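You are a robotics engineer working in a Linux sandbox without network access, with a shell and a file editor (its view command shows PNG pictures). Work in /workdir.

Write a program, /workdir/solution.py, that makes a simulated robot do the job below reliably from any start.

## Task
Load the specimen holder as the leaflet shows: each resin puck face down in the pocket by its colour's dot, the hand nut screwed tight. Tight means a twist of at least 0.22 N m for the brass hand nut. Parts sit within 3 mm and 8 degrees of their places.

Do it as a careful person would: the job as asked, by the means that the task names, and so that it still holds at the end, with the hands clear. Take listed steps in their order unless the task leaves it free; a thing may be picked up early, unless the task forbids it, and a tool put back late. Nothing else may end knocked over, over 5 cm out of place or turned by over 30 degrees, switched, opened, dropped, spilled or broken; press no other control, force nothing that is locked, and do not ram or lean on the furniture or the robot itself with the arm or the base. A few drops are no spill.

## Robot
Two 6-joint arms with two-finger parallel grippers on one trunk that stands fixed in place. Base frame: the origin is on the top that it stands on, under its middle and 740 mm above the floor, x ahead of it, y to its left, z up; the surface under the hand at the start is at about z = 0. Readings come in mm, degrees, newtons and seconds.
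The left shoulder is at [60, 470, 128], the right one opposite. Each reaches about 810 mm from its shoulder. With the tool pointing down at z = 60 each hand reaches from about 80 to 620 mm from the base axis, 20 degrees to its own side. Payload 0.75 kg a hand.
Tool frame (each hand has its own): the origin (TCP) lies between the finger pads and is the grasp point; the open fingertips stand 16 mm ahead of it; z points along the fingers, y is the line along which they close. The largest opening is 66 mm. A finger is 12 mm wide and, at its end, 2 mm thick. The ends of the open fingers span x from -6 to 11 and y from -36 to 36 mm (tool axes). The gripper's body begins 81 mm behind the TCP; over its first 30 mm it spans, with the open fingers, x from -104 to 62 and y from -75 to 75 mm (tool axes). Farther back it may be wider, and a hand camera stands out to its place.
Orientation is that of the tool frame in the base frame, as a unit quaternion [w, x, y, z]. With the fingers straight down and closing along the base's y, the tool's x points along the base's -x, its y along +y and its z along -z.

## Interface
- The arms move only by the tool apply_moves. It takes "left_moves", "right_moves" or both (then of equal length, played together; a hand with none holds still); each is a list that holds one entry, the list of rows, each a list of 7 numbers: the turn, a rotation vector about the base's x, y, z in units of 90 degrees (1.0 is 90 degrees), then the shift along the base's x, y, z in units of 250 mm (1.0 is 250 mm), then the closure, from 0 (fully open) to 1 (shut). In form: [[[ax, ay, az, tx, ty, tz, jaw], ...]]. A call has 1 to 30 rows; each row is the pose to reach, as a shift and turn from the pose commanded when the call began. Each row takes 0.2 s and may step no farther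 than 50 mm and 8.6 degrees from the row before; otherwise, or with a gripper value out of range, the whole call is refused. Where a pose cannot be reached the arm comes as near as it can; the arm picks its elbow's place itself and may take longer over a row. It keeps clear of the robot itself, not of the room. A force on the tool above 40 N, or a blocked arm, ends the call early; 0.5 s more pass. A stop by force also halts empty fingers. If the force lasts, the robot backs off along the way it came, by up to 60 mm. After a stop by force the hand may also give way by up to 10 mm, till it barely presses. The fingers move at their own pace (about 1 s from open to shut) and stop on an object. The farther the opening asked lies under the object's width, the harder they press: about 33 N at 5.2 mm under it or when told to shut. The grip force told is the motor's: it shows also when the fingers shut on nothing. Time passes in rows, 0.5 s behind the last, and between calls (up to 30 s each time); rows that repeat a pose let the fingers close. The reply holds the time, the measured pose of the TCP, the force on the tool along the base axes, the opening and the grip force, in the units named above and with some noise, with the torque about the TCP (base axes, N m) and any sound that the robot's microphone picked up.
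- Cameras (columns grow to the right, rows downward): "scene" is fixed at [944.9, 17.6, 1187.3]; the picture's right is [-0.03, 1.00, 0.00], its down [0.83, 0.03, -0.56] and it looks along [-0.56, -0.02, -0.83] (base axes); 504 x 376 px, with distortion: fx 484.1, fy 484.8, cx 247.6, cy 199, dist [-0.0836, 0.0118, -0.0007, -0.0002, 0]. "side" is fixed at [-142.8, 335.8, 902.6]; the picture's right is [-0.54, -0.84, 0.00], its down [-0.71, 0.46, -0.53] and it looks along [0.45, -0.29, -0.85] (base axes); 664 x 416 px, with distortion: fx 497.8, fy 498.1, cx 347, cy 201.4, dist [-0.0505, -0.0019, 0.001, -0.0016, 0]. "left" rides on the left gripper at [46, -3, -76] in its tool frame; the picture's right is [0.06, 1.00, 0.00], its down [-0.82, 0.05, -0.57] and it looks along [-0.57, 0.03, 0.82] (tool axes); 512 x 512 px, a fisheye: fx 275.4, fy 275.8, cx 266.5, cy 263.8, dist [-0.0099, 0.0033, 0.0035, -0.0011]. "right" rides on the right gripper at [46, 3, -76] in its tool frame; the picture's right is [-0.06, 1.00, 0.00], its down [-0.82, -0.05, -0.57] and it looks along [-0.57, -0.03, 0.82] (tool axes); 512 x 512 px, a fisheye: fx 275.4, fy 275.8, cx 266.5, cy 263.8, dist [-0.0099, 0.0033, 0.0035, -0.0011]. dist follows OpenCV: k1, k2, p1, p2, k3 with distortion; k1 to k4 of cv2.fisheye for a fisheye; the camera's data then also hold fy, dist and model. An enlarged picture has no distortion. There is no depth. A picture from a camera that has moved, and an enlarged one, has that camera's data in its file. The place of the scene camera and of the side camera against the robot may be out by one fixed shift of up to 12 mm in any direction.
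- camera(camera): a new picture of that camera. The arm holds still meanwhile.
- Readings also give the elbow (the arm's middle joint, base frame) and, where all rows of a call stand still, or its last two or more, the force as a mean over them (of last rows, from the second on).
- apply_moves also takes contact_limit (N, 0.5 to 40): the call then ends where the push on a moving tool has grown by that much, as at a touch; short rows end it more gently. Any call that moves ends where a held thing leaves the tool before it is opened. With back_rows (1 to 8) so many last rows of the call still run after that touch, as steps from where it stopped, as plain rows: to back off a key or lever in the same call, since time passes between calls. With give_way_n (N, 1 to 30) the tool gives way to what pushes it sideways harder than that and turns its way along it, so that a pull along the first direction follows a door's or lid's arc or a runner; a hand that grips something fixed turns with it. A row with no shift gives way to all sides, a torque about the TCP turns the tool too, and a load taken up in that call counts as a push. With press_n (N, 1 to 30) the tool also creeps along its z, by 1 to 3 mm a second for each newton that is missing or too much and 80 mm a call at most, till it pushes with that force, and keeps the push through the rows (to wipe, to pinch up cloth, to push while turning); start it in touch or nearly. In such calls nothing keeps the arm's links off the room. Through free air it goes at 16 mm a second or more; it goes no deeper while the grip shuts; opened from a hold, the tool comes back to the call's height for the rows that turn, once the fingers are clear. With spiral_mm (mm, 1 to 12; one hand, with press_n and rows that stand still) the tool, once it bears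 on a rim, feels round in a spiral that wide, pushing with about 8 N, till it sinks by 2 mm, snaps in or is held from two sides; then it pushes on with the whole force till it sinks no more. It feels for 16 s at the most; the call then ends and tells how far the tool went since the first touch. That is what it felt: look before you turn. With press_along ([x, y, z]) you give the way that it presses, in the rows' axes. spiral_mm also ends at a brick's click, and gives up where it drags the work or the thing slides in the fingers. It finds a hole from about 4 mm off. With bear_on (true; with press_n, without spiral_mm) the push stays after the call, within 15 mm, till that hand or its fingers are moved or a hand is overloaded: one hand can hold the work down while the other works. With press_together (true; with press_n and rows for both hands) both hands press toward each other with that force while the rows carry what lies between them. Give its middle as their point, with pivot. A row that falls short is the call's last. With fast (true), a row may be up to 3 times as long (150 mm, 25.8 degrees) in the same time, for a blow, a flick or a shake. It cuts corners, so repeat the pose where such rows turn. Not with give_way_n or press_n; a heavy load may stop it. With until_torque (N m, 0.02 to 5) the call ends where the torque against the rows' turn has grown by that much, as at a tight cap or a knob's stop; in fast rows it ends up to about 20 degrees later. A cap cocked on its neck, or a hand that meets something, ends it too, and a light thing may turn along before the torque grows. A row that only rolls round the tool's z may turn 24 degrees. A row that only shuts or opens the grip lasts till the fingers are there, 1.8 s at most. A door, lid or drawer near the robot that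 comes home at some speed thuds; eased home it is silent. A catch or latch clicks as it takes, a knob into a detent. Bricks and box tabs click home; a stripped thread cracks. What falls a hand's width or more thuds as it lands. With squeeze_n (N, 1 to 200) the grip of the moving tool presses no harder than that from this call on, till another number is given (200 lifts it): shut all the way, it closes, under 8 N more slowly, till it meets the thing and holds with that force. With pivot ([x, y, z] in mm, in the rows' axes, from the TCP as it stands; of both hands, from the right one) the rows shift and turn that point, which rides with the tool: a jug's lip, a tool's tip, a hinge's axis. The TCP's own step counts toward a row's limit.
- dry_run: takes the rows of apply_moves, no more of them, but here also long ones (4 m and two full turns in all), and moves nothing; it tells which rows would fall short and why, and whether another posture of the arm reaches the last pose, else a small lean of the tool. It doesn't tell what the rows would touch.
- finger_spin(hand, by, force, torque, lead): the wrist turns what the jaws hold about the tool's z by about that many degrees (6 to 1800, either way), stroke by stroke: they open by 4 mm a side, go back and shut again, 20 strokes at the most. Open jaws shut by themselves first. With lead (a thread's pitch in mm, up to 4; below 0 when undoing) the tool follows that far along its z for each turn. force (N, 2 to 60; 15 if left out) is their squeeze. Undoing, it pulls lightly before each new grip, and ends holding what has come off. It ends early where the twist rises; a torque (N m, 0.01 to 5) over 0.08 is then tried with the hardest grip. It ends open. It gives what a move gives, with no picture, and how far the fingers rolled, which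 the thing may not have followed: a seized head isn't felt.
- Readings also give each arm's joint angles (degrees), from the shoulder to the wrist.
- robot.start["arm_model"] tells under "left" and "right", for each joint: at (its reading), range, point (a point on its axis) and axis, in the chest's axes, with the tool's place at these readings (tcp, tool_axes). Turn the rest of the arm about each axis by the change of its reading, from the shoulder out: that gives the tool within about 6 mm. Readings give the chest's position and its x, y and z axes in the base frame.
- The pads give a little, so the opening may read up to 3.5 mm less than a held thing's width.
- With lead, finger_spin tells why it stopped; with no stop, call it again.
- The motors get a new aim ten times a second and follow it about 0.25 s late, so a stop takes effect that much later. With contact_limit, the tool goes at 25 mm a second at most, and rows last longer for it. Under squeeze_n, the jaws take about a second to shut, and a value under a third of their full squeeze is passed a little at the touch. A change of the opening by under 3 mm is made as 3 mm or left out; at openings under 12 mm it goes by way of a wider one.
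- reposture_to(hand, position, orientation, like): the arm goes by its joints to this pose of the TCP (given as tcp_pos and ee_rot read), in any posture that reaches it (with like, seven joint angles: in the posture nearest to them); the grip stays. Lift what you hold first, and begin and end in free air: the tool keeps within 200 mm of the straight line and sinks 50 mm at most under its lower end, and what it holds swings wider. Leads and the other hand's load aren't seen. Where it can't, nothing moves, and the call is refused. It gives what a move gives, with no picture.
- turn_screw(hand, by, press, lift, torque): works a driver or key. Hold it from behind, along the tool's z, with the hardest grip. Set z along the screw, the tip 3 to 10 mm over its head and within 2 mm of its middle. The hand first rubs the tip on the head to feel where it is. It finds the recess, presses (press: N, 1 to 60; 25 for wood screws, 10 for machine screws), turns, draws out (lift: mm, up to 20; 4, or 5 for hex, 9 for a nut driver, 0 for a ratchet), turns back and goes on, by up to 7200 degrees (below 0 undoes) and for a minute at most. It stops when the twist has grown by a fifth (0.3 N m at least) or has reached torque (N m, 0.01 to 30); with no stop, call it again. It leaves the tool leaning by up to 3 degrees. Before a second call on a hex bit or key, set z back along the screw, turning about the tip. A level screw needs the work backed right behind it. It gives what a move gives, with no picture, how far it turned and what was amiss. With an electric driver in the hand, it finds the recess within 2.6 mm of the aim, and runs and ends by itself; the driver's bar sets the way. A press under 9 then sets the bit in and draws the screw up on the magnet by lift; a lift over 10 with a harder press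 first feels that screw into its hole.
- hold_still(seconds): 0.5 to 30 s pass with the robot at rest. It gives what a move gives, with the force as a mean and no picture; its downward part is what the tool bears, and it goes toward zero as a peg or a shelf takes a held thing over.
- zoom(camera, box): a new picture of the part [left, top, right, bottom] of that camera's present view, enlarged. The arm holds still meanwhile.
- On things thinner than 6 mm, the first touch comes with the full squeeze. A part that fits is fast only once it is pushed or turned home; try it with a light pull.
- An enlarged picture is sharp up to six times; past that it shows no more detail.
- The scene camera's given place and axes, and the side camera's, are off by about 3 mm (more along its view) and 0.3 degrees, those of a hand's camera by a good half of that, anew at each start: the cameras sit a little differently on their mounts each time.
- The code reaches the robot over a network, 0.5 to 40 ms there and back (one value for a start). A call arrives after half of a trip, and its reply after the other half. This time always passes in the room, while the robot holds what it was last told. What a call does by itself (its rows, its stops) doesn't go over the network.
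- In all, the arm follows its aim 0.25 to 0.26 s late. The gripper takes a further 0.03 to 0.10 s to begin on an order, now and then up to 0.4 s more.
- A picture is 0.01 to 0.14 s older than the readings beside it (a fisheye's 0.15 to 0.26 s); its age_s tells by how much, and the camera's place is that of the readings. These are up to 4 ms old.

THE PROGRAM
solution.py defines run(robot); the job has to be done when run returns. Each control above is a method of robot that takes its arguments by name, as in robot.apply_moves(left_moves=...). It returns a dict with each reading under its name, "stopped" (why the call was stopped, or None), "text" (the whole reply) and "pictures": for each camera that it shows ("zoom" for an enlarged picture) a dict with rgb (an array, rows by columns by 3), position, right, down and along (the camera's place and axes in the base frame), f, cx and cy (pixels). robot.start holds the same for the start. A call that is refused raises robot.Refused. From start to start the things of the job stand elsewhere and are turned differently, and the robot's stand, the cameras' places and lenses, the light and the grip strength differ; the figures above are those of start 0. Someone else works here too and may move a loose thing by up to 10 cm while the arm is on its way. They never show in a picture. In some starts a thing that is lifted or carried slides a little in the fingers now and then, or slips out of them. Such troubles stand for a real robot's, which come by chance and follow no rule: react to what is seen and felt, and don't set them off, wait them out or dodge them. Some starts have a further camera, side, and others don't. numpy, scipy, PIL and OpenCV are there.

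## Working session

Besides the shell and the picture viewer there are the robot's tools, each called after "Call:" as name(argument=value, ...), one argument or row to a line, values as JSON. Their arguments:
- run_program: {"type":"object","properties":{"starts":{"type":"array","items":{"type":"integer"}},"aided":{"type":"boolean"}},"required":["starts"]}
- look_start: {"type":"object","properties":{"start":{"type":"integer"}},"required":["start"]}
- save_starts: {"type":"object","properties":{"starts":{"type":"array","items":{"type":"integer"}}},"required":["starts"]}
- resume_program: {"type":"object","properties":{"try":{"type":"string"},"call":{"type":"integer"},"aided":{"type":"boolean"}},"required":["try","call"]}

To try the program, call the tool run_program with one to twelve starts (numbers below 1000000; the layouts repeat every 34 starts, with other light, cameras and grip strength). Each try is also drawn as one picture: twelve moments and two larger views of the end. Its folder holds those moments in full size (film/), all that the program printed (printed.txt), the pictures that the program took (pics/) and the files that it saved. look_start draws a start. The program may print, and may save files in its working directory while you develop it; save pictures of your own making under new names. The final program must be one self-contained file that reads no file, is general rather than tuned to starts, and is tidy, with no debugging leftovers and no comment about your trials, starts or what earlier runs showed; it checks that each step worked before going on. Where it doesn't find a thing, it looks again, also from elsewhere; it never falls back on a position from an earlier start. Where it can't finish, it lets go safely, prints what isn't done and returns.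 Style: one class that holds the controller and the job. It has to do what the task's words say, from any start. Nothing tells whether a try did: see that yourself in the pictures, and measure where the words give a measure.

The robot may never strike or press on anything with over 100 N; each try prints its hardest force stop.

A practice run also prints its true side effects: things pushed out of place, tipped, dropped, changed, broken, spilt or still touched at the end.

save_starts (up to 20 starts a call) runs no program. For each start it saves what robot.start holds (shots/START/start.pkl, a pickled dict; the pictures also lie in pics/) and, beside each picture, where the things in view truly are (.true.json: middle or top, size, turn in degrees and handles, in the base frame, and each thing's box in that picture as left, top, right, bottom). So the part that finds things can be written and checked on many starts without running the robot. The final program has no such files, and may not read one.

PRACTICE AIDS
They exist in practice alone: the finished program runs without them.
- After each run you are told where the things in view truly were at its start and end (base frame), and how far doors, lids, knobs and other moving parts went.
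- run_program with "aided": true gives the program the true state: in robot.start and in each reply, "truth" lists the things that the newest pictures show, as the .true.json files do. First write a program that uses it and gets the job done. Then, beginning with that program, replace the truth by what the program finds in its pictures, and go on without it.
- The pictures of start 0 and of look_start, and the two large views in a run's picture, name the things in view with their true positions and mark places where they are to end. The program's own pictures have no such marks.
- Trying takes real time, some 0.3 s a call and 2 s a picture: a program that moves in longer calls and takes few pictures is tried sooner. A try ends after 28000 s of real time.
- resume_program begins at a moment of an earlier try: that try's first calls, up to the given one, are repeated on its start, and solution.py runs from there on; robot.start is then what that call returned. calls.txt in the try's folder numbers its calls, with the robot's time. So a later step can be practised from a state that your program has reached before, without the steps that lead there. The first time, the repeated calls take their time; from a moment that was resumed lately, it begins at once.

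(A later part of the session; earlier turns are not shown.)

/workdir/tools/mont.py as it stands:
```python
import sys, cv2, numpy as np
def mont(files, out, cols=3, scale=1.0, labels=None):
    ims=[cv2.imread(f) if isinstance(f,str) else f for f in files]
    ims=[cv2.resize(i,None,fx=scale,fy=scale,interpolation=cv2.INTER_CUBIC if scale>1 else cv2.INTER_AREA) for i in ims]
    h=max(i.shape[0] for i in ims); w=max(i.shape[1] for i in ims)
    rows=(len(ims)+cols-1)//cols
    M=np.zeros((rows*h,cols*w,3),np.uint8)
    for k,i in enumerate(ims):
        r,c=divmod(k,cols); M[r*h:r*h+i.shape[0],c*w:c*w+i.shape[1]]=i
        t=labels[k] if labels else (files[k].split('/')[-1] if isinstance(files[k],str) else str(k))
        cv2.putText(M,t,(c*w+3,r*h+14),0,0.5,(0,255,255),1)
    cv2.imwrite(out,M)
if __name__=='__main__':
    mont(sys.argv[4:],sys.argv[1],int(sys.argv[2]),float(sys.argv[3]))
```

```bash
cd /workdir; cp -r src v/src_run17; head -60 runs/017_start0/dbg.txt; echo; head -90 runs/017_start6/dbg.txt | cut -c1-200
```

```text
[37 t69 cpu21] find red puck n16 m0.82 q0.82 [ 238.5 -265.3   30. ] T2 face 3.7
[37 t69 cpu24] find yellow puck n16 m0.86 q0.86 [211.   68.9  12.4] T179 face 5.0
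[37 t69 cpu26] find green puck n16 m0.79 q0.79 [222.5 321.4  30.1] T3 face 3.2
[37 t69 cpu28] find blue puck n16 m0.79 q0.79 [ 236.  -197.2   30.1] T2 face 4.0
[37 t69 cpu40] find black puck n16 m0.65 q0.65 [228.9 236.7  30.2] T2 face 3.6
[37 t69 cpu43] find white puck n16 m0.80 q0.80 [ 241.3 -333.2   30.7] T1 face 4.3
[37 t69 cpu46] find nut n16 m0.87 q0.87 [ 304.9 -355.    28.5] T2 
[37 t69 cpu48] find first pin n16 m0.74 q0.77 [433.7 342.9  23.5] T2 
[37 t69 cpu52] find second pin n16 m0.82 q0.82 [373.6 294.2  33.3] T1 
[37 t69 cpu60] find third pin n16 m0.68 q0.69 [292.1 343.6  23.9] T2 
[37 t69 cpu60] survey [ 0.3 -0.1 -0.2 -1.  -0.5  3.4  0.  -0.6 -2.3 -0.1 -0.   0.  -0.1  0.1  0.1] [-1.5  0.  -0.1  2.4  1.2 -1.2  1.4  0.9  0.5 -0.1  0.1  0.  -0.2 -0.2 -0.2]
[37 t69 cpu60]     base [310.8 -23.1   0. ] yaw -86
[37 t69 cpu60]     disc [362.  183.2  18. ] yaw -95
[37 t69 cpu60]     plate [ 367.4 -232.3   18. ] yaw 152
[37 t69 cpu60] == work_on disc
[41 t106 cpu61] track disc True q0.72 sh1.84 [-0.1  0.1  0.5  0.2 -0.1 -0. ]
[41 t106 cpu62] plan left final cost 1.1 (0.4 0.2) lean 10(+10) 10(+10) open 48.0 48.0
[43 t112 cpu62] refit disc q0.74 sh0.91 [-0.1 -0.  -0.3] [-0.  0.  0.] T0.1
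[55 t123 cpu62] lower () {'entry': 15} n11 end 0.3 [-0.4  0.4 -0.3  0.1 -0.1  0.2]
[56 t124 cpu62] shut 29.7 32.8
[63 t141 cpu62] track base True q0.61 sh0.98 [ 1.4  0.8  1.  -0.1 -0.  -0.1]
[63 t141 cpu62] refit disc q0.29 sh1.49 [-0.9  0.6  0.3] [-1.  -1.5 -0.1] T1.5
[63 t141 cpu63] refit disc q0.29 sh1.49 [-0.9  0.6  0.3] [-1.  -1.5 -0.1] T1.5
[63 t141 cpu63] refit disc q0.19 sh1.53 [-0.3 -1.  -0.3] [ 0.2 -0.6 -0.4] T9.9
[63 t141 cpu63] refit disc q0.18 sh1.44 [-0.6 -0.7  0.8] [-0.5  0.7 -0. ] T11.7
[63 t141 cpu63] refit disc q0.15 sh1.57 [-0.  -0.4  0.5] [-0.4 -0.5  0.9] T19.5
[63 t141 cpu63] refit disc q0.16 sh1.44 [ 0.1 -1.   0.2] [ 1.1 -1.2 -0.6] T19.2
[63 t141 cpu63] refit disc q0.33 sh1.50 [-1.7  0.4  2. ] [ 0.2  0.1 -0.8] T0.9
[63 t141 cpu63] refit disc q0.19 sh1.55 [-1.2  0.2 -0.3] [-0.  -1.1 -0.5] T10.1
[63 t141 cpu63] refit disc q0.22 sh1.47 [-0.7 -0.5 -0.1] [ 0.6 -2.5 -1. ] T8.4
[63 t141 cpu63] refit disc q0.15 sh1.58 [-0.2 -0.5 -0.4] [-0.3 -0.1  0.3] T19.1
[63 t141 cpu64] refit disc q0.15 sh1.44 [-0.5 -0.1  0.3] [-0.1 -0.7 -0.4] T20.3
[63 t141 cpu64] refit disc q0.19 sh1.55 [-0.7 -1.3 -0.1] [-0.2  0.3 -0.8] T1.2
[63 t141 cpu64] refit disc q0.15 sh1.57 [-0.  -0.5  0.4] [ 0.3  0.7 -0.2] T8.8
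[63 t141 cpu64] refit disc q0.20 sh1.47 [-0.7  0.1  0.8] [ 0.1 -0.3 -0.3] T10.5
[63 t141 cpu64] refit disc q0.16 sh1.59 [-1.4 -0.2  0.5] [-0.7  0.7 -0.2] T18.2
[63 t141 cpu64] refit disc q0.14 sh1.45 [-0.4  0.4  0.3] [ 0.  -1.3  0.8] T19.7
[63 t141 cpu64] SETBACK disc it does not sit in the fingers as it should
[63 t141 cpu64] == work_on disc
[69 t158 cpu65] track base True q0.61 sh0.96 [-0.1 -0.2  0.7 -0.   0.  -0.1]
[69 t158 cpu65] refit disc q0.58 sh1.48 [-1.4  0.6  0.9] [-0.5 -0.5 -0.5] T1.0
[69 t158 cpu65] refit disc q0.58 sh1.48 [-1.4  0.6  0.9] [-0.5 -0.5 -0.5] T1.0
[69 t158 cpu65] refit disc q0.19 sh1.48 [-0.8 -0.4 -0.2] [ 1.1 -0.4 -0.4] T10.1
[69 t158 cpu65] refit disc q0.22 sh1.48 [-0.3 -0.8 -0. ] [-0.  -1.7 -0.2] T9.4
[69 t158 cpu65] refit disc q0.14 sh1.48 [-0.5 -0.9  0.6] [-1.  -0.5 -0.1] T19.1
[69 t158 cpu65] refit disc q0.15 sh1.48 [-0.2  0.1  0.1] [ 0.3 -0.3 -0.5] T20.4
[69 t158 cpu65] refit disc q0.27 sh1.49 [1.5 0.9 0.7] [-0.5 -2.3 -0.4] T1.9
[69 t158 cpu65] refit disc q0.19 sh1.48 [-1.3  0.1  0.4] [-1.1 -0.2 -0.2] T8.9
[69 t158 cpu65] refit disc q0.22 sh1.50 [-0.7 -0.3 -0.4] [ 0.6 -1.8 -0.5] T9.0
[69 t158 cpu66] refit disc q0.16 sh1.49 [-0.4  0.1  0.3] [ 0.4  1.2 -0.6] T18.3
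[69 t158 cpu66] refit disc q0.16 sh1.50 [-0.4 -0.7  0.4] [ 0.3 -1.1 -0.3] T19.8
[69 t158 cpu66] refit disc q0.20 sh1.53 [-1.2 -0.2  0.4] [ 0.2 -0.8 -0.9] T0.3
[69 t158 cpu66] refit disc q0.19 sh1.52 [-1.3  0.5 -0.3] [-0.6 -0.1 -0.3] T9.0
[69 t158 cpu66] refit disc q0.19 sh1.52 [0.4 0.2 0.1] [ 0.6 -0.7  0.2] T10.0
[69 t158 cpu66] refit disc q0.15 sh1.53 [-1.1  0.   0.9] [-0.1  0.9 -0.6] T18.3
[69 t158 cpu66] refit disc q0.14 sh1.51 [-0.4 -0.1  0.2] [0.9 0.7 1.3] T21.0
[83 t171 cpu66] lower (63,) {'guided': True} n15 end 46.9 [  0.1  -0.7 -46.8   0.1  -0.3   0.2]
[89 t183 cpu67] track base True q0.58 sh0.98 [ 0.3 -0.2 -0.3  0.1  0.1  0.1]
[89 t183 cpu67] refit disc q0.30 sh1.49 [-1.1  0.5  0.4] [ 0.   1.6 -0.6] T2.1
[89 t183 cpu67] refit disc q0.30 sh1.49 [-1.1  0.5  0.4] [ 0.   1.6 -0.6] T2.1

[37 t68 cpu22] find red puck n16 m0.74 q0.74 [ 250.6 -245.2   29.4] T2 face 4.4
[37 t68 cpu25] find yellow puck n16 m0.79 q0.79 [243.6 126.7  30.2] T0 face 5.3
[37 t68 cpu27] find green puck n16 m0.79 q0.79 [227.8 365.4  14. ] T1 face 4.0
[37 t68 cpu30] find blue puck n16 m0.76 q0.76 [ 253.  -176.8   29.4] T1 face 5.2
[37 t68 cpu41] find black puck n16 m0.68 q0.68 [233.4 194.1  30.4] T3 face 4.1
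[37 t68 cpu43] find white puck n16 m0.77 q0.77 [ 241.  -319.1   29.3] T0 face 4.3
[37 t68 cpu45] find nut n16 m0.85 q0.85 [ 363.5 -372.5   16.5] T54 
[37 t68 cpu49] find first pin n16 m0.80 q0.80 [406.5 306.8  33.9] T2 
[37 t68 cpu59] find second pin n16 m0.70 q0.72 [429.9 351.5  24.4] T2 
[37 t68 cpu68] find third pin n16 m0.63 q0.63 [282.8 342.5   5.9] T92 
[37 t68 cpu68] survey [ 2.   0.  -0.1 -2.1  2.5 -2.5  0.4  0.5  0.7 -0.  -0.1 -0.1  0.   0.1 -0.1] [-1.  -0.3 -0.1  4.  -1.1  1.4 -0.7 -0.8  1.9 -0.   0.1  0.1 -0.3 -0.1  0.2]
[37 t68 cpu68]     base [310.4 -25.   -0. ] yaw -87
[37 t68 cpu68]     disc [352.5 175.4  18. ] yaw -88
[37 t68 cpu68]     plate [ 381.7 -221.1   18. ] yaw 148
[37 t68 cpu68] == work_on disc
[41 t105 cpu69] track disc True q0.69 sh1.83 [0.1 0.2 0.5 0.1 0.2 0.1]
[41 t105 cpu69] plan left final cost 1.0 (0.3 0.1) lean 10(+10) 10(+10) open 48.0 48.0
[43 t110 cpu69] refit disc q0.76 sh0.91 [ 0.2  0.1 -0.2] [ 0.  -0.  -0.1] T0.2
[57 t123 cpu70] lower () {'entry': 15} n13 end -0.2 [-0.8 -0.5  0.2 -0.1  0.1 -0.1]
[58 t124 cpu70] shut 29.6 31.2
[65 t141 cpu70] track base True q0.70 sh0.98 [ 0.6  0.5  0.4 -0.  -0.  -0.3]
[65 t141 cpu70] refit disc q0.43 sh1.50 [-0.2 -0.4  0.3] [ 0.4 -0.7 -0.8] T0.3
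[65 t141 cpu70] refit disc q0.43 sh1.50 [-0.2 -0.4  0.3] [ 0.4 -0.7 -0.8] T0.3
[65 t141 cpu70] refit disc q0.21 sh1.53 [-0.4  0.2 -0.6] [-0.6 -0.1  0.2] T8.8
[65 t141 cpu70] refit disc q0.23 sh1.44 [-0.2 -0.   0.5] [-0.7 -0.   0.4] T11.4
[65 t141 cpu70] refit disc q0.18 sh1.57 [ 0.5  0.5 -0.6] [ 0.6 -0.5 -0. ] T19.7
[65 t141 cpu71] refit disc q0.20 sh1.44 [-0.   0.  -0.2] [ 0.8 -0.7 -0.7] T20.0
[65 t141 cpu71] refit disc q0.32 sh1.51 [-1.   1.1  1.3] [ 1.5  0.3 -0.8] T1.8
[65 t141 cpu71] refit disc q0.21 sh1.56 [-0.9  0.5  0.1] [-0.8  0.4  0.6] T8.2
[65 t141 cpu71] refit disc q0.24 sh1.47 [ 0.1 -0.  -0.2] [ 0.5 -2.2 -1.3] T8.9
[65 t141 cpu71] refit disc q0.18 sh1.58 [ 0.2 -0.1 -0.7] [-0.1 -0.3 -0.4] T19.1
[65 t141 cpu71] refit disc q0.18 sh1.45 [-0.   0.6  0. ] [ 0.2  0.1 -0.5] T21.1
[65 t141 cpu71] refit disc q0.22 sh1.55 [-0.2 -0.4 -0. ] [-0.3  0.2 -0.9] T1.4
[65 t141 cpu71] refit disc q0.20 sh1.57 [ 0.3 -0.5  0.9] [-0.3  0.2 -0.6] T8.6
[65 t141 cpu71] refit disc q0.23 sh1.48 [-0.   0.7  0.8] [ 0.5 -0.5 -0.6] T10.4
[65 t141 cpu72] refit disc q0.19 sh1.59 [-0.6  0.3  0.2] [-0.3  0.7 -0.8] T18.2
[65 t141 cpu72] refit disc q0.18 sh1.45 [ 0.1 -0.7  0.3] [ 0.6 -0.   0.3] T20.7
[65 t141 cpu72] SETBACK disc it does not sit in the fingers as it should
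[65 t141 cpu72] == work_on disc
[66 t144 cpu72] STOPPED apply_moves stopped in row 5 (left hand): the force on the tool passed its limit at 40 N (the readings are from after the stop); the commanded pose is now the measured one
[67 t145 cpu72] SETBACK disc the left hand stopped: stopped in row 5 (left hand): the force on the tool passed its limit at 40 N (the readings are from after the stop); the commanded pose is now the m
[87 t162 cpu72] lower () {'entry': 18, 'guided': True} n20 end 2.1 [-0.3  0.5 -2.2  0.3  0.3 -0.2]
[126 t241 cpu75] track base True q0.77 sh7.46 [-0.4 -0.7  0.3 -0.2  0.1  0.2]
[126 t241 cpu75] track disc True q0.68 sh7.71 [ 0.  -0.2 -0.8 -0.4  0.2 -0. ]
[126 t241 cpu76] track plate True q0.77 sh7.83 [-0.1 -0.1 -0.3 -0.1  0.  -0.1]
[126 t241 cpu82] == work_on disc
[130 t256 cpu83] track disc True q0.68 sh1.82 [-0.2 -0.4  1.1  0.1  0.2  0.1]
[130 t256 cpu83] plan left final cost 0.9 (0.3 0.1) lean 10(+10) 10(+10) open 48.0 48.0
[132 t261 cpu84] refit disc q0.77 sh0.91 [ 1.   0.1 -0.3] [ 0.1  0.  -0.1] T0.3
[144 t271 cpu84] lower () {'entry': 15} n11 end -0.0 [-0.4  0.   0.   0.  -0.3 -0.2]
[145 t273 cpu84] shut 29.6 30.5
[152 t290 cpu84] track base True q0.61 sh0.98 [-0.   0.6  0.1  0.2 -0.  -0.2]
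[152 t290 cpu84] refit disc q0.37 sh1.49 [-0.3  1.5  0.3] [-0.5 -1.4 -0.8] T1.2
[152 t290 cpu84] refit disc q0.37 sh1.49 [-0.3  1.5  0.3] [-0.5 -1.4 -0.8] T1.2
[152 t290 cpu84] refit disc q0.22 sh1.53 [-0.5  0.4 -0.6] [-0.6  0.2  0.2] T8.3
[152 t290 cpu84] refit disc q0.24 sh1.45 [-0.2 -0.5  0.8] [-0.4 -0.4  0. ] T11.1
[152 t290 cpu85] refit disc q0.16 sh1.57 [ 0.4 -0.3  0.4] [-0.5 -0.2  0.6] T18.8
[152 t290 cpu85] refit disc q0.19 sh1.44 [-0.3 -0.   0.3] [ 0.7 -0.1 -0.3] T20.8
[152 t290 cpu85] refit disc q0.32 sh1.51 [-0.6  1.2  0.6] [ 2.3 -0.2 -0.4] T1.9
[152 t290 cpu85] refit disc q0.21 sh1.55 [-0.4 -0.   0.1] [-0.7 -0.  -0.2] T8.5
[152 t290 cpu85] refit disc q0.22 sh1.47 [-0.1 -0.1 -0.5] [ 0.6 -1.9 -0.3] T9.3
[152 t290 cpu85] refit disc q0.17 sh1.58 [ 0.  -0.1 -0.7] [-0.4 -0.   0.2] T18.6
[152 t290 cpu85] refit disc q0.18 sh1.45 [0.2 0.4 0.1] [ 0.1 -0.5 -0.2] T20.7
[152 t290 cpu85] refit disc q0.22 sh1.54 [-0.1 -0.4 -0.3] [-0.2 -0.1 -0.8] T1.2
[152 t290 cpu85] refit disc q0.22 sh1.56 [-0.2  0.1  0.3] [-0.5  0.4 -0.5] T8.2
[152 t290 cpu86] refit disc q0.22 sh1.48 [-0.   0.4  0.5] [ 0.3 -0.2  0.4] T10.9
[152 t290 cpu86] refit disc q0.20 sh1.58 [-0.8  0.5  0.6] [-0.6  0.8 -0.2] T17.8
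[152 t290 cpu86] refit disc q0.19 sh1.46 [-0.1 -0.1  0. ] [ 0.8 -0.8  1.3] T20.1
[152 t290 cpu86] SETBACK disc it does not sit in the fingers as it should
[152 t290 cpu86] == work_on disc
[153 t293 cpu86] STOPPED apply_moves stopped in row 4 (left hand): the force on the tool passed its limit at 40 N (the readings are from after the stop); the commanded pose is now the measured one
[154 t294 cpu86] SETBACK disc the left hand stopped: stopped in row 4 (left hand): the force on the tool passed its limit at 40 N (the readings are from after the stop); the commanded pose is now the 
[174 t311 cpu86] lower () {'entry': 18, 'guided': True} n20 end 2.0 [ 0.2  0.8 -2.1  0.2  0.3  0.1]
[209 t383 cpu89] track base True q0.85 sh8.37 [-0.2 -0.7  0.2 -0.3  0.1  0.1]
[209 t383 cpu89] track disc True q0.68 sh7.13 [-0.3  0.  -0.5 -0.3  0.1  0.1]
[209 t383 cpu89] track plate True q0.75 sh6.44 [0.2 0.1 0.2 0.1 0.1 0.1]
[209 t383 cpu94] == work_on disc
[213 t397 cpu95] track disc True q0.71 sh1.84 [ 0.3 -0.5  0.3  0.1  0.  -0.1]
[213 t397 cpu95] plan left final cost 0.9 (0.3 0.1) lean 10(+10) 10(+10) open 48.0 48.0
[215 t402 cpu95] refit disc q0.76 sh0.91 [ 0.6  0.3 -0.1] [-0.   0.   0.1] T0.2
[227 t413 cpu96] lower () {'entry': 15} n11 end 0.3 [ 0.5  0.1 -0.3 -0.2  0.1 -0.2]
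[228 t414 cpu96] shut 29.6 30.9
[235 t431 cpu96] track base True q0.56 sh0.98 [ 1.1  1.   0.   0.2 -0.  -0.1]
[235 t431 cpu96] refit disc q0.40 sh1.52 [ 0.1 -0.3 -0.3] [-0.  -1.4 -0.5] T0.6
[235 t431 cpu96] refit disc q0.40 sh1.52 [ 0.1 -0.3 -0.3] [-0.  -1.4 -0.5] T0.6
[235 t431 cpu96] refit disc q0.20 sh1.55 [-0.3  0.1 -0.4] [-1.   0.2  0.4] T8.0
[235 t431 cpu96] refit disc q0.23 sh1.46 [ 0.  -0.7  0.7] [-0.1  0.  -0. ] T11.4
[235 t431 cpu97] refit disc q0.17 sh1.58 [-0.2 -0.   0.2] [-0.9 -0.   0.6] T18.3
[235 t431 cpu97] refit disc q0.19 sh1.45 [ 0.2 -0.5 -0.4] [ 0.8 -0.7 -0.7] T20.3
[235 t431 cpu97] refit disc q0.41 sh1.53 [-0.8  0.2  2.4] [ 0.2 -0.8 -0.9] T0.5
```

```bash
cd /workdir; for d in runs/017_start*; do echo $d $(stat -c %y $d/dbg.txt $d/watchdog.txt $d/film.png | cut -c12-19) $(tail -1 $d/dbg.txt) $(ls $d/pics | wc -l); done; ls runs/017_start0 runs/017_start0/ov | head -60; cat src/e_fit.py
```

```text
runs/017_start0 21:45:28 20:57:59 00:00:00 [938 t1366 cpu127] END [] 286
runs/017_start1 21:36:03 20:58:43 00:00:00 [705 t1037 cpu78] END [] 206
runs/017_start10 21:36:19 20:57:28 00:00:00 [734 t1041 cpu87] END [] 212
runs/017_start11 21:42:43 20:58:40 00:00:00 [847 t1291 cpu126] END [] 288
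runs/017_start2 21:34:06 20:57:27 00:00:00 [634 t925 cpu95] END [] 194
runs/017_start22 21:58:50 20:58:37 00:00:00 [1150 t1927 cpu278] END ['nut'] 512
runs/017_start29 21:39:45 20:58:03 00:00:00 [842 t1161 cpu91] END [] 224
runs/017_start32 21:19:56 20:58:03 00:00:00 [462 t660 cpu91] END ['green puck', 'first pin', 'second pin', 'third pin', 'plate', 'nut'] 148
runs/017_start33 21:42:31 20:58:04 00:00:00 [808 t1225 cpu150] END [] 258
runs/017_start6 21:47:35 20:58:41 00:00:00 [950 t1425 cpu139] END [] 320
runs/017_start7 21:36:11 20:57:27 00:00:00 [709 t1039 cpu89] END [] 236
runs/017_start9 21:34:41 20:57:27 00:00:00 [689 t1007 cpu74] END [] 208
runs/017_start0:
calls.txt
dbg.txt
film
film.png
log.stream
lower.txt
ov
pics
printed.txt
solution.py
st
watchdog.txt

runs/017_start0/ov:
0039_disc_track.jpg
0041_disc_track.jpg
0043_disc_refit.jpg
0060_base_track.jpg
0060_disc_refit.jpg
0063_base_track.jpg
0063_disc_refit.jpg
0066_base_track.jpg
0066_disc_refit.jpg
0069_base_track.jpg
0069_disc_refit.jpg
0086_base_track.jpg
0086_disc_refit.jpg
0089_base_track.jpg
0089_disc_refit.jpg
0108_base_track.jpg
0108_disc_refit.jpg
0111_base_track.jpg
0111_disc_refit.jpg
0168_disc_track.jpg
0170_disc_track.jpg
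0172_disc_refit.jpg
0190_base_track.jpg
0193_base_track.jpg
0201_disc_refit.jpg
0204_disc_refit.jpg
0207_disc_refit.jpg
0210_disc_refit.jpg
0236_disc_refit.jpg
0238_yellowpuck_exam.jpg
0240_yellowpuck_exam.jpg
0243_yellowpuck_exam.jpg
0280_yellowpuck_exam.jpg
0282_yellowpuck_exam.jpg
0285_yellowpuck_exam.jpg
0320_greenpuck_exam.jpg
0322_greenpuck_exam.jpg
0349_disc_track.jpg
0362_blackpuck_exam.jpg
0364_blackpuck_exam.jpg
0389_blackpuck_refit.jpg
0436_disc_track.jpg
0467_blackpuck_refit.jpg
0470_redpuck_exam.jpg
0472_redpuck_exam.jpg

    # -------------------------------------------------------------- fitting shapes to pictures

    def hidden(self, points, eye, but):
        """Which points the known things, but for the named ones, hide from the eye."""
        hidden = np.zeros(len(points), bool)
        for name, thing in self.things.items():
            if name not in but:
                back = inv(thing.pose)
                hidden |= behind(thing.form.solids, carry(back, points), carry(back, [eye])[0], thing.margin)
        return hidden

    def measure(self, name, form, pose, view, reach):
        """Offsets in mm from the shape's visible edges to the edges in one view."""
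        eye = self.eye(view)
        seen = inv(eye) @ pose
        origin = inv(seen)[:3, 3]
        edges = edges_of(form, origin)
        total = len(edges)
        pixels, normals = project_edges(view, seen, edges)
        keep = is_clear(view, pixels) & ~self.hidden(carry(pose, edges[:, :3]), eye[:3, 3], (name, view.hand, "trunk"))
        if keep.sum() < 8:
            return None
        points, pixels, normals = edges[keep, :3], pixels[keep], normals[keep]
        scale = view.focal[0] / np.median(norm(points - origin, axis=1))
        offsets, strength = probe(view, pixels, normals, max(2.0, reach * scale))
        return Record(offsets=offsets / scale, trust=strength ** 2 / (strength ** 2 + 0.05 ** 2),
                      slopes=pixel_slopes(view, seen, points, normals, form.middle) / scale,
                      noise=np.hypot(0.5 / scale, form.roughness), reach=max(2.0 / scale, reach),
                      share=len(points) / total, pixels=pixels)

    def fit(self, name, form, pose, views, spread, reaches, slack=0.5):
        """Pull a pose onto the edges in the views.

        The spread tells how far each part of the pose may be off, and the slack how far each
        view's own place may be. Gives the pose, the share of edges that agree and how much of
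        the shape was in sight.
        """
        weights = np.r_[spread, np.full(3 * len(views), slack)] ** -2.0
        state = np.zeros(len(weights))
        for reach in reaches:
            now = twisted(pose, state[:6], form.middle)
            seen = [(k, self.measure(name, form, now @ shift(*state[6 + 3 * k:9 + 3 * k]), view, reach))
                    for k, view in enumerate(views)]
            seen = [(k, edges) for k, edges in seen if edges]
            if not seen:
                return Record(pose=pose, quality=0.0, share=0.0)
            slopes = np.vstack([np.hstack([e.slopes, np.kron(np.eye(len(views))[k], e.slopes[:, :3])])
                                for k, e in seen])
            offsets = np.concatenate([e.offsets for _, e in seen])
            trust = np.concatenate([e.trust for _, e in seen])
            noise, span, worth = np.vstack([np.tile([e.noise, e.reach, 30 * e.share / len(e.offsets)],
                                                    (len(e.offsets), 1)) for _, e in seen]).T
            step = np.zeros(len(state))
            for width in (span / 2, span / 3, span / 4, span / 4):
                weight = worth * trust / noise ** 2 / (1 + ((offsets - slopes @ step) / width) ** 2) ** 2
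                information = (slopes.T * weight) @ slopes
                step = np.linalg.solve(information + np.diag(weights),
                                       (slopes.T * weight) @ offsets - weights * state)
            state += step
        agree = trust * (abs(offsets - slopes @ step) < 1.8 * noise)
        return Record(pose=twisted(pose, state[:6], form.middle), quality=np.average(agree, weights=worth),
                      share=sum(e.share for _, e in seen), information=information[:6, :6])

    def plan_view(self, view, grid, steep=0.55):
        """Tones of the grid's points in a view, and which of them it shows steeply from above."""
        eye = self.eye(view)
        pixels = to_pixels(view, carry(inv(eye), grid))
        shown = is_clear(view, pixels) & (unit(eye[:3, 3] - grid)[..., 2] > steep)
        return tone_of(sample(view.rgb, pixels)) - self.arms[view.hand].white, shown

    def match_level(self, form, views, area, foot, yaws, sizes=(1,), count=1, apart=40):
        """Likely poses of a large flat thing that has its middle within the area."""
        body, cell = form.solids[0], 2.0
        edges = np.vstack([trace(rim(body.radius, body.high, half=body.half), form.step),
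                           form.above[abs(form.above[:, 2] - body.high) < 1]])
        border = body.radius + norm(body.half) + 10
        grid = level_grid(area[0] - border, area[1] + border, foot + body.high, cell)
        plans = [self.plan_view(view, grid) for view in views]
        field = sum(line_field(*plan) for plan in plans) / np.maximum(sum(c for _, c in plans), 1)[..., None]
        field = cv2.GaussianBlur(np.float32(field), (0, 0), 1.3)
        best, turned = np.full(grid.shape[:2], -1.0), np.zeros(grid.shape[:2])
        for yaw in yaws:
            for size in sizes:
                pattern = stencil(edges, yaw, cell / size)
                half = len(pattern) // 2
                score = cv2.matchTemplate(np.pad(field, [(half, half)] * 2 + [(0, 0)]), pattern, cv2.TM_CCORR)
                turned[score > best] = yaw
                best = np.maximum(best, score)
        best[((grid[..., :2] < area[0]) | (grid[..., :2] > area[1])).any(-1)] = -1
        return [shift(*grid[at][:2], foot) @ turn("z", turned[at]) for at in peaks_of(best, count, apart / cell)]

    # -------------------------------------------------------------- calibration

    def sight(self, name, view, search):
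        """A large part's pose in one camera's frame, however wrong that camera's place is."""
        form = SHAPES[name]
        if name not in self.things:
            guesses = self.match_level(form, [view], BENCH + [[80, 100], [-80, -100]], LARGE[name],
                                       np.arange(0, form.period, 5), (0.94, 1, 1.06), count=2)
        elif search:
            pose = self.things[name].pose
            guesses = self.match_level(form, [view], pose[:2, 3] + np.array([[-55], [55]]), LARGE[name],
                                       yaw_of(pose) + np.arange(-8, 9, 4), (0.95, 1, 1.05))
        else:
            guesses = [self.things[name].pose]
        reaches = (8, 8, 6, 5, 4, 3, 2, 1.5, 1) if search else (4, 3, 2, 1.5, 1)
        fits = [self.fit(name, form, guess, [view], [20, 20, 20, 6, 6, 6], reaches, 0.01) for guess in guesses]
        best = max(fits, key=lambda fit: fit.quality * min(fit.share, 0.7))
        steep = unit(self.eye(view)[:3, 3] - best.pose[:3, 3])[2] > 0.65
        if best.quality < 0.6 or best.share < 0.6 or tilt_of(best.pose) > 12 or not steep:
            return None
        if name not in self.things:
            self.add(name, name, shift(*best.pose[:2, 3], LARGE[name]) @ turn("z", yaw_of(best.pose)))
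        spread = inv(best.information + 1e-3 * np.eye(6)) + np.diag([0.3, 0.3, 0.3, 0.15, 0.15, 0.1]) ** 2
        return Record(name=name, view=view, seen=inv(self.eye(view)) @ best.pose,
                      whiten=np.linalg.cholesky(inv(spread)).T)

    def calibrate(self, sightings):
        """Find the arms' errors and the large parts' places that explain all the sightings."""
        sightings = sorted(sightings, key=lambda s: s.view.hand)
        names = sorted({s.name for s in sightings})
        joints = [np.reshape([s.view.joints for s in sightings if s.view.hand == hand], (-1, 6)) for hand in HANDS]
        which = [names.index(s.name) for s in sightings]
        middles = np.array([shift(*SHAPES[s.name].middle) for s in sightings])
        periods = np.array([SHAPES[s.name].period for s in sightings])
        seen, whiten = np.array([s.seen for s in sightings]), np.array([s.whiten for s in sightings])

        def residuals(values):
            errors, places = np.split(values.copy(), [2 * len(ERROR_SPREAD)])
            errors, (x, y, z, yaw) = errors.reshape(2, -1), places.reshape(-1, 4).T
            poses = shift(x, y, z) @ turn("z", yaw)
            for name, pose in zip(names, poses):
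                self.things[name].pose = pose
            for hand, error in zip(HANDS, errors):
                self.arms[hand].error = error
            found = np.concatenate([self.true_pose(hand, q) @ self.camera_seat(hand)
                                    for hand, q in zip(HANDS, joints)]) @ seen
            apart = yaw_of(found) - yaw[which]
            alike = poses[which] @ turn("z", apart - wrap(apart, periods))
            miss = np.einsum("kij,kj->ki", whiten, to_twist(inv(found @ middles) @ alike @ middles))
            miss /= (1 + (miss ** 2).sum(1, keepdims=True) / 16) ** 0.4
            return np.r_[(errors / ERROR_SPREAD).ravel(), miss.ravel(),
                         np.arcsinh(5 * (z - [LARGE[name] for name in names]))]

        start = np.concatenate([self.arms[hand].error for hand in HANDS]
                               + [np.r_[self.things[n].pose[:3, 3], yaw_of(self.things[n].pose)] for n in names])
        residuals(least_squares(residuals, start, method="lm", ftol=1e-3, max_nfev=8 * len(start)).x)

    def add(self, name, kind, pose):
        self.things[name] = Record(kind=kind, form=SHAPES[kind], pose=pose, margin=3 if kind == "hand" else -0.5)
```

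```bash
cd /workdir; ls runs/017_start6/ov | head -12; python3 tools/mont.py /tmp/m.png 2 1.0 runs/017_start0/ov/0060_disc_refit.jpg runs/017_start0/ov/0063_disc_refit.jpg runs/017_start6/ov/0062_disc_refit.jpg runs/017_start6/ov/0065_disc_refit.jpg; ls runs/017_start0/pics | sed -n 36,60p; grep -h -m3 -A0 "refit disc" runs/017_start*/dbg.txt | head -40
```

```text
0039_disc_track.jpg
0041_disc_track.jpg
0043_disc_refit.jpg
0062_disc_refit.jpg
0065_disc_refit.jpg
0128_disc_track.jpg
0130_disc_track.jpg
0132_disc_refit.jpg
0149_base_track.jpg
0149_disc_refit.jpg
0152_base_track.jpg
0152_disc_refit.jpg
040_right.png
043_right.json
043_right.png
046_right.json
046_right.png
050_zoom.json
050_zoom.png
052_zoom.json
052_zoom.png
055_zoom.json
055_zoom.png
075_zoom.json
075_zoom.png
079_zoom.json
079_zoom.png
083_zoom.json
083_zoom.png
086_zoom.json
086_zoom.png
105_zoom.json
105_zoom.png
109_zoom.json
109_zoom.png
130_zoom.json
130_zoom.png
[43 t112 cpu62] refit disc q0.74 sh0.91 [-0.1 -0.  -0.3] [-0.  0.  0.] T0.1
--
[63 t141 cpu62] refit disc q0.29 sh1.49 [-0.9  0.6  0.3] [-1.  -1.5 -0.1] T1.5
[63 t141 cpu63] refit disc q0.29 sh1.49 [-0.9  0.6  0.3] [-1.  -1.5 -0.1] T1.5
--
[43 t110 cpu45] refit disc q0.75 sh0.86 [-0.2 -0.1 -0.4] [-0.1  0.  -0. ] T0.4
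--
[62 t139 cpu46] refit disc q0.43 sh1.51 [-0.6 -1.1  0.3] [ 0.  -0.8 -0.3] T0.6
[62 t139 cpu46] refit disc q0.43 sh1.51 [-0.6 -1.1  0.3] [ 0.  -0.8 -0.3] T0.6
--
[43 t111 cpu50] refit disc q0.78 sh0.91 [-0.5 -0.6 -0.5] [-0.1 -0.1 -0. ] T0.1
--
[63 t140 cpu51] refit disc q0.52 sh1.51 [ 0.8 -1.2 -0.2] [ 0.5 -0.7  0.1] T0.4
[63 t140 cpu51] refit disc q0.52 sh1.51 [ 0.8 -1.2 -0.2] [ 0.5 -0.7  0.1] T0.4
--
[43 t109 cpu49] refit disc q0.78 sh0.86 [-0.3  0.2 -0.3] [-0.1 -0.  -0.1] T0.2
--
[101 t229 cpu77] refit disc q0.79 sh0.86 [-0.3 -0.3 -0.2] [0.  0.1 0. ] T0.4
--
[121 t258 cpu77] refit disc q0.51 sh1.47 [-0.5 -0.1 -0.2] [-0.2 -0.6 -0.4] T0.8
--
[43 t111 cpu67] refit disc q0.82 sh0.91 [-0.5 -0.3 -0.3] [-0.1 -0.  -0. ] T0.3
--
[63 t139 cpu67] refit disc q0.74 sh1.54 [-1.6 -0.5 -0.6] [-0.  -0.1 -0. ] T1.1
--
[90 t169 cpu68] refit disc q0.84 sh0.88 [ 0.2 -0.3 -0.2] [ 0.1 -0.3 -0. ] T0.3
--
[43 t108 cpu47] refit disc q0.77 sh0.90 [-0.2 -0.3 -0.4] [ 0.   0.  -0.1] T0.2
--
[63 t138 cpu48] refit disc q0.48 sh1.52 [-0.3  2.   0.9] [-0.2 -0.1 -0.3] T1.1
[63 t138 cpu48] refit disc q0.48 sh1.52 [-0.3  2.   0.9] [-0.2 -0.1 -0.3] T1.1
--
[43 t109 cpu52] refit disc q0.79 sh0.85 [ 0.4 -0.2 -0.6] [0.1 0.1 0.1] T0.3
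--
[62 t138 cpu52] refit disc q0.46 sh1.50 [ 0.3 -0.5  0.6] [ 0.1 -0.5 -0.3] T0.6
[62 t138 cpu52] refit disc q0.46 sh1.50 [ 0.3 -0.5  0.6] [ 0.1 -0.5 -0.3] T0.6
--
[44 t113 cpu58] refit disc q0.79 sh0.85 [-0.6  0.7 -0.2] [-0.   0.1 -0.1] T0.3
--
[64 t144 cpu58] refit disc q0.37 sh1.54 [-2.4 -2.1 -0.7] [-0.6 -0.6  0.5] T1.9
```

View /tmp/m.png

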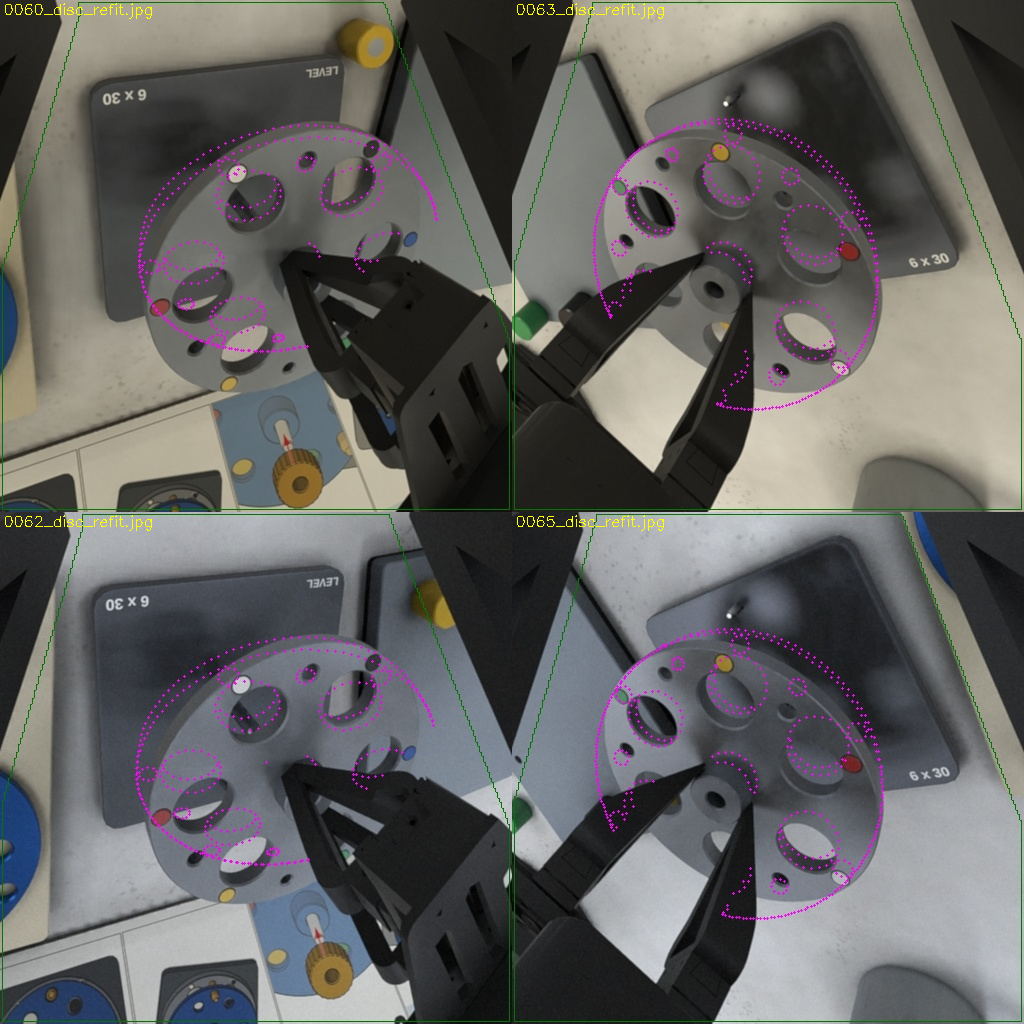

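```bash
cd /workdir; cat dev/dd.py; cat src/c_pictures.py | sed -n 1,161p; ls runs/017_start0/st | head -20
```

```text
from off import *
import glob
def undump(f,cls=Loader):
    d,a=pickle.load(open(f,'rb')); J=cls.__new__(cls); vars(J).update(d)
    for t in J.things.values(): t.form=SHAPES[t.kind]
    return J,a
def crop(J,v,pose,form,rad,size=400,lines=()):
    c=carry(pose,[form.middle])[0]; px=J.pixels(v,[c])[0]; s=v.focal[0]/norm(J.eye(v)[:3,3]-c); k=size/(2*rad*s)
    M=np.array([[k,0,size/2-k*px[0]],[0,k,size/2-k*px[1]]]); im=cv2.warpAffine(v.rgb[...,::-1],M,(size,size),flags=cv2.INTER_CUBIC)
    o=inv(inv(J.eye(v))@pose)[:3,3]; P=J.pixels(v,carry(pose,edges_of(form,o)[:,:3]))
    for u in P@M[:,:2].T+M[:,2]: cv2.circle(im,(int(u[0]*16),int(u[1]*16)),14,(255,0,255),-1,cv2.LINE_AA,4)
    return im


# ------------------------------------------------------------------ pictures

def lens_of(picture):
    return Record(focal=np.array([picture["f"], picture.get("fy", picture["f"])]),
                  centre=np.array([picture["cx"], picture["cy"]]),
                  fisheye=np.r_[picture["dist"][::-1], 1] if picture.get("model") == "fisheye" else None)


def to_pixels(view, points):
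    """Pixels of points given in the camera's frame."""
    if view.fisheye is None:
        flat = points[..., :2] / np.maximum(points[..., 2:], 1e-3)
    else:
        radius = np.hypot(points[..., 0], points[..., 1]) + 1e-9
        angle = np.arctan2(radius, points[..., 2])
        flat = points[..., :2] * (angle * np.polyval(view.fisheye, angle ** 2) / radius)[..., None]
    return flat * view.focal + view.centre


def to_rays(view, pixels):
    """Unit rays of pixels, in the camera's frame."""
    flat = (pixels - view.centre) / view.focal
    if view.fisheye is None:
        return unit(np.concatenate([flat, np.ones_like(flat[..., :1])], -1))
    angle = radius = norm(flat, axis=-1, keepdims=True)
    for _ in range(3):
        angle = radius / np.polyval(view.fisheye, angle ** 2)
    return np.concatenate([unit(flat) * np.sin(angle), np.cos(angle)], -1)


def sample(image, pixels):
    """The image's values at any array of pixels, zero outside of it."""
    flat = np.float32(np.clip(pixels, -9, 9999)).reshape(-1, 2)
    padded = np.vstack([flat, np.zeros((1024 - len(flat) % 1024, 2), np.float32)])
    values = cv2.remap(image, padded.reshape(-1, 1024, 2), None, cv2.INTER_LINEAR)
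    return values.reshape(len(padded), -1)[:len(flat)].reshape(pixels.shape[:-1] + image.shape[2:])


TONE_AXES = np.float32([[1 / 3, 1 / 3, 1 / 3], [1, -1, 0], [0.5, 0.5, -1]])


def tone_of(rgb):
    """Log brightness, red against green and yellow against blue."""
    return np.log(np.float32(rgb) + 25) @ TONE_AXES.T


# Each colour's hue in the plane of the two colour tones, and how strong it is at the least.
HUES = {"red": (28, 0.25), "yellow": (79, 0.35), "green": (173, 0.12), "blue": (-120, 0.22), "brass": (74, 0.27)}
COLOURS = ("red", "yellow", "green", "blue", "black", "white")


def likeness(tone, colour):
    """How well tones, taken against the table's, suit a colour: from 0 to 1."""
    if colour in HUES:
        hue, least = HUES[colour]
        along, across = tone[..., 1:] @ polar(1, hue), tone[..., 1:] @ polar(1, hue + 90)
        return ramp(along, least, 1.6 * least) * np.exp(-0.5 * (across / (0.05 + 0.12 * abs(along))) ** 2)
    grey = np.exp(-0.5 * (norm(np.maximum(tone[..., 1:], -0.4 * tone[..., 1:]), axis=-1) / 0.1) ** 2)
    return grey * (ramp(tone[..., 0], -0.55, -1.0) if colour == "black" else ramp(tone[..., 0], -0.3, 0.25))


def clear_pixels(view, opening):
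    """Mask of the picture without the fingers, the gripper's body and the dark corners."""
    height, width = view.rgb.shape[:2]
    grid = np.stack(np.meshgrid(np.arange(0.5, width, 2), np.arange(0.5, height, 2)), -1)
    rays = to_rays(view, grid)
    clear = (rays[..., 2] > 0.5) & (rays[..., 1] < 0.68)
    rays = rays @ view.mount[:3, :3].T
    for side in (-1, 1):
        faces = ConvexHull(finger_points(opening, side)).equations
        slope = rays @ faces[:, :3].T
        crossing = (1.5 - faces[:, 3] - faces[:, :3] @ view.mount[:3, 3]) / (slope + 1e-12)
        enter = np.where(slope < 0, crossing, 0).max(-1)
        clear &= enter > np.where(slope > 0, crossing, np.inf).min(-1)
    clear = cv2.resize(np.uint8(clear), (width, height), interpolation=cv2.INTER_NEAREST)
    return 255 * cv2.erode(clear, np.ones((5, 5), np.uint8), borderValue=0)


def is_clear(view, pixels):
    return sample(view.clear, pixels) > 250


def project_edges(view, pose, edges):
    """Pixels and picture normals of edges, for a thing's pose in the camera's frame."""
    points = carry(pose, edges[:, :3])
    pixels = to_pixels(view, points)
    along = unit(to_pixels(view, points + 0.2 * edges[:, 3:] @ pose[:3, :3].T) - pixels)
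    return pixels, along[:, ::-1] * [1, -1]


def probe(view, pixels, normals, reach):
    """Offset to the likeliest edge within reach along each normal, and that edge's strength."""
    width = max(0.9, reach / 7)
    count = int(2 * reach / width) + 4
    offsets = np.arange(-count, count + 1) * width / 2
    line = pixels[:, None] + offsets[:, None] * normals[:, None]
    aside = 1.5 * width * normals[:, None, ::-1] * [1, -1]
    profile = sum(np.float32(sample(view.rgb, line + k * aside)) for k in (-1, 0, 1)) / 3 + 25
    profile = profile / profile.mean(1, keepdims=True) @ TONE_AXES.T
    strength = 5 * norm(gaussian_filter1d(profile, 2, axis=1, order=1, mode="nearest"), axis=2)
    left, middle, right = strength[:, :-2], strength[:, 1:-1], strength[:, 2:]
    peaks = middle * ((middle >= left) & (middle > right) & (abs(offsets[1:-1]) <= reach))
    best = np.argmax(peaks * np.exp(-2 * (offsets[1:-1] / reach) ** 2), axis=1)
    at = np.arange(len(best)), best
    fine = (left[at] - right[at]) / np.minimum(left[at] - 2 * middle[at] + right[at], -1e-9)
    return offsets[1:-1][best] + np.clip(fine, -1, 1) * width / 4, peaks[at]


def pixel_slopes(view, pose, points, normals, middle):
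    """How far the points move along their normals for a twist of the thing about its middle."""
    seen = carry(pose, points)
    pixels = to_pixels(view, seen)
    push = np.column_stack([((to_pixels(view, seen + 0.01 * pose[:3, k]) - pixels) * normals).sum(1)
                            for k in range(3)]) / 0.01
    return np.hstack([push, np.radians(np.cross(points - middle, push))])


def line_field(tone, clear):
    """Each pixel's edge direction as a doubled angle, with a length that saturates."""
    dx, dy = (cv2.Sobel(tone, cv2.CV_32F, k, 1 - k, scale=1 / 8) for k in (1, 0))
    field = np.dstack([(dx * dx - dy * dy).sum(2), 2 * (dx * dy).sum(2)])
    size = np.sqrt(norm(field, axis=2, keepdims=True)) + 1e-6
    inner = cv2.erode(np.uint8(clear), np.ones((3, 3), np.uint8))
    return field / (size * (size + 0.025)) * inner[..., None]


def stencil(edges, yaw, cell):
    """Level edges, turned by yaw, as a sparse line field."""
    rotation = turn("z", yaw)[:2, :2]
    places = np.rint(edges[:, :2] @ rotation.T / cell).astype(int)
    half = int(norm(edges[:, :2], axis=1).max() / cell) + 2
    image = np.zeros((2 * half + 1, 2 * half + 1, 2), np.float32)
    np.add.at(image, (places[:, 1] + half, places[:, 0] + half), -polar(1, 2 * (bearing(edges[:, 3:]) + yaw)))
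    return image / len(edges)


def level_grid(low, high, z, cell):
    """Points of a level rectangle; columns run along x and rows along y."""
    x, y = np.meshgrid(np.arange(low[0], high[0], cell), np.arange(low[1], high[1], cell))
    return np.dstack([x, y, np.full_like(x, z)]).astype(float)


def blob_map(image, radius):
    """By how much each spot of about this radius stands out above all that lies around it."""
    image = cv2.GaussianBlur(image, (0, 0), 0.35 * radius)
    half = int(radius + 4)
    ring = cv2.circle(np.zeros((2 * half + 1,) * 2, np.float32), (half, half), half, 1)
    mean, square = (cv2.filter2D(image ** power, -1, ring / ring.sum()) for power in (1, 2))
    return image - mean - 0.7 * np.sqrt(np.maximum(square - mean ** 2, 0))


def peaks_of(score, count, apart):
    """Row and column of the highest peaks that lie at least so many cells apart."""
    score, found = np.float32(score), []
    for _ in range(count):
        row, column = np.unravel_index(np.argmax(score), score.shape)
        found.append((row, column))
        score = cv2.circle(score.copy(), (int(column), int(row)), int(apart), -1e9, -1)
    return found
0037.pkl
0037_loose.pkl
0043_refit.pkl
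0063.pkl
0063_refit.pkl
0069_refit.pkl
0089_refit.pkl
0111_refit.pkl
0166.pkl
0166_loose.pkl
0172_refit.pkl
0198_large.pkl
0204.pkl
0204_refit.pkl
0210_refit.pkl
0236.pkl
0236_refit.pkl
0243_exam.pkl
0245_refit.pkl
0277.pkl
```

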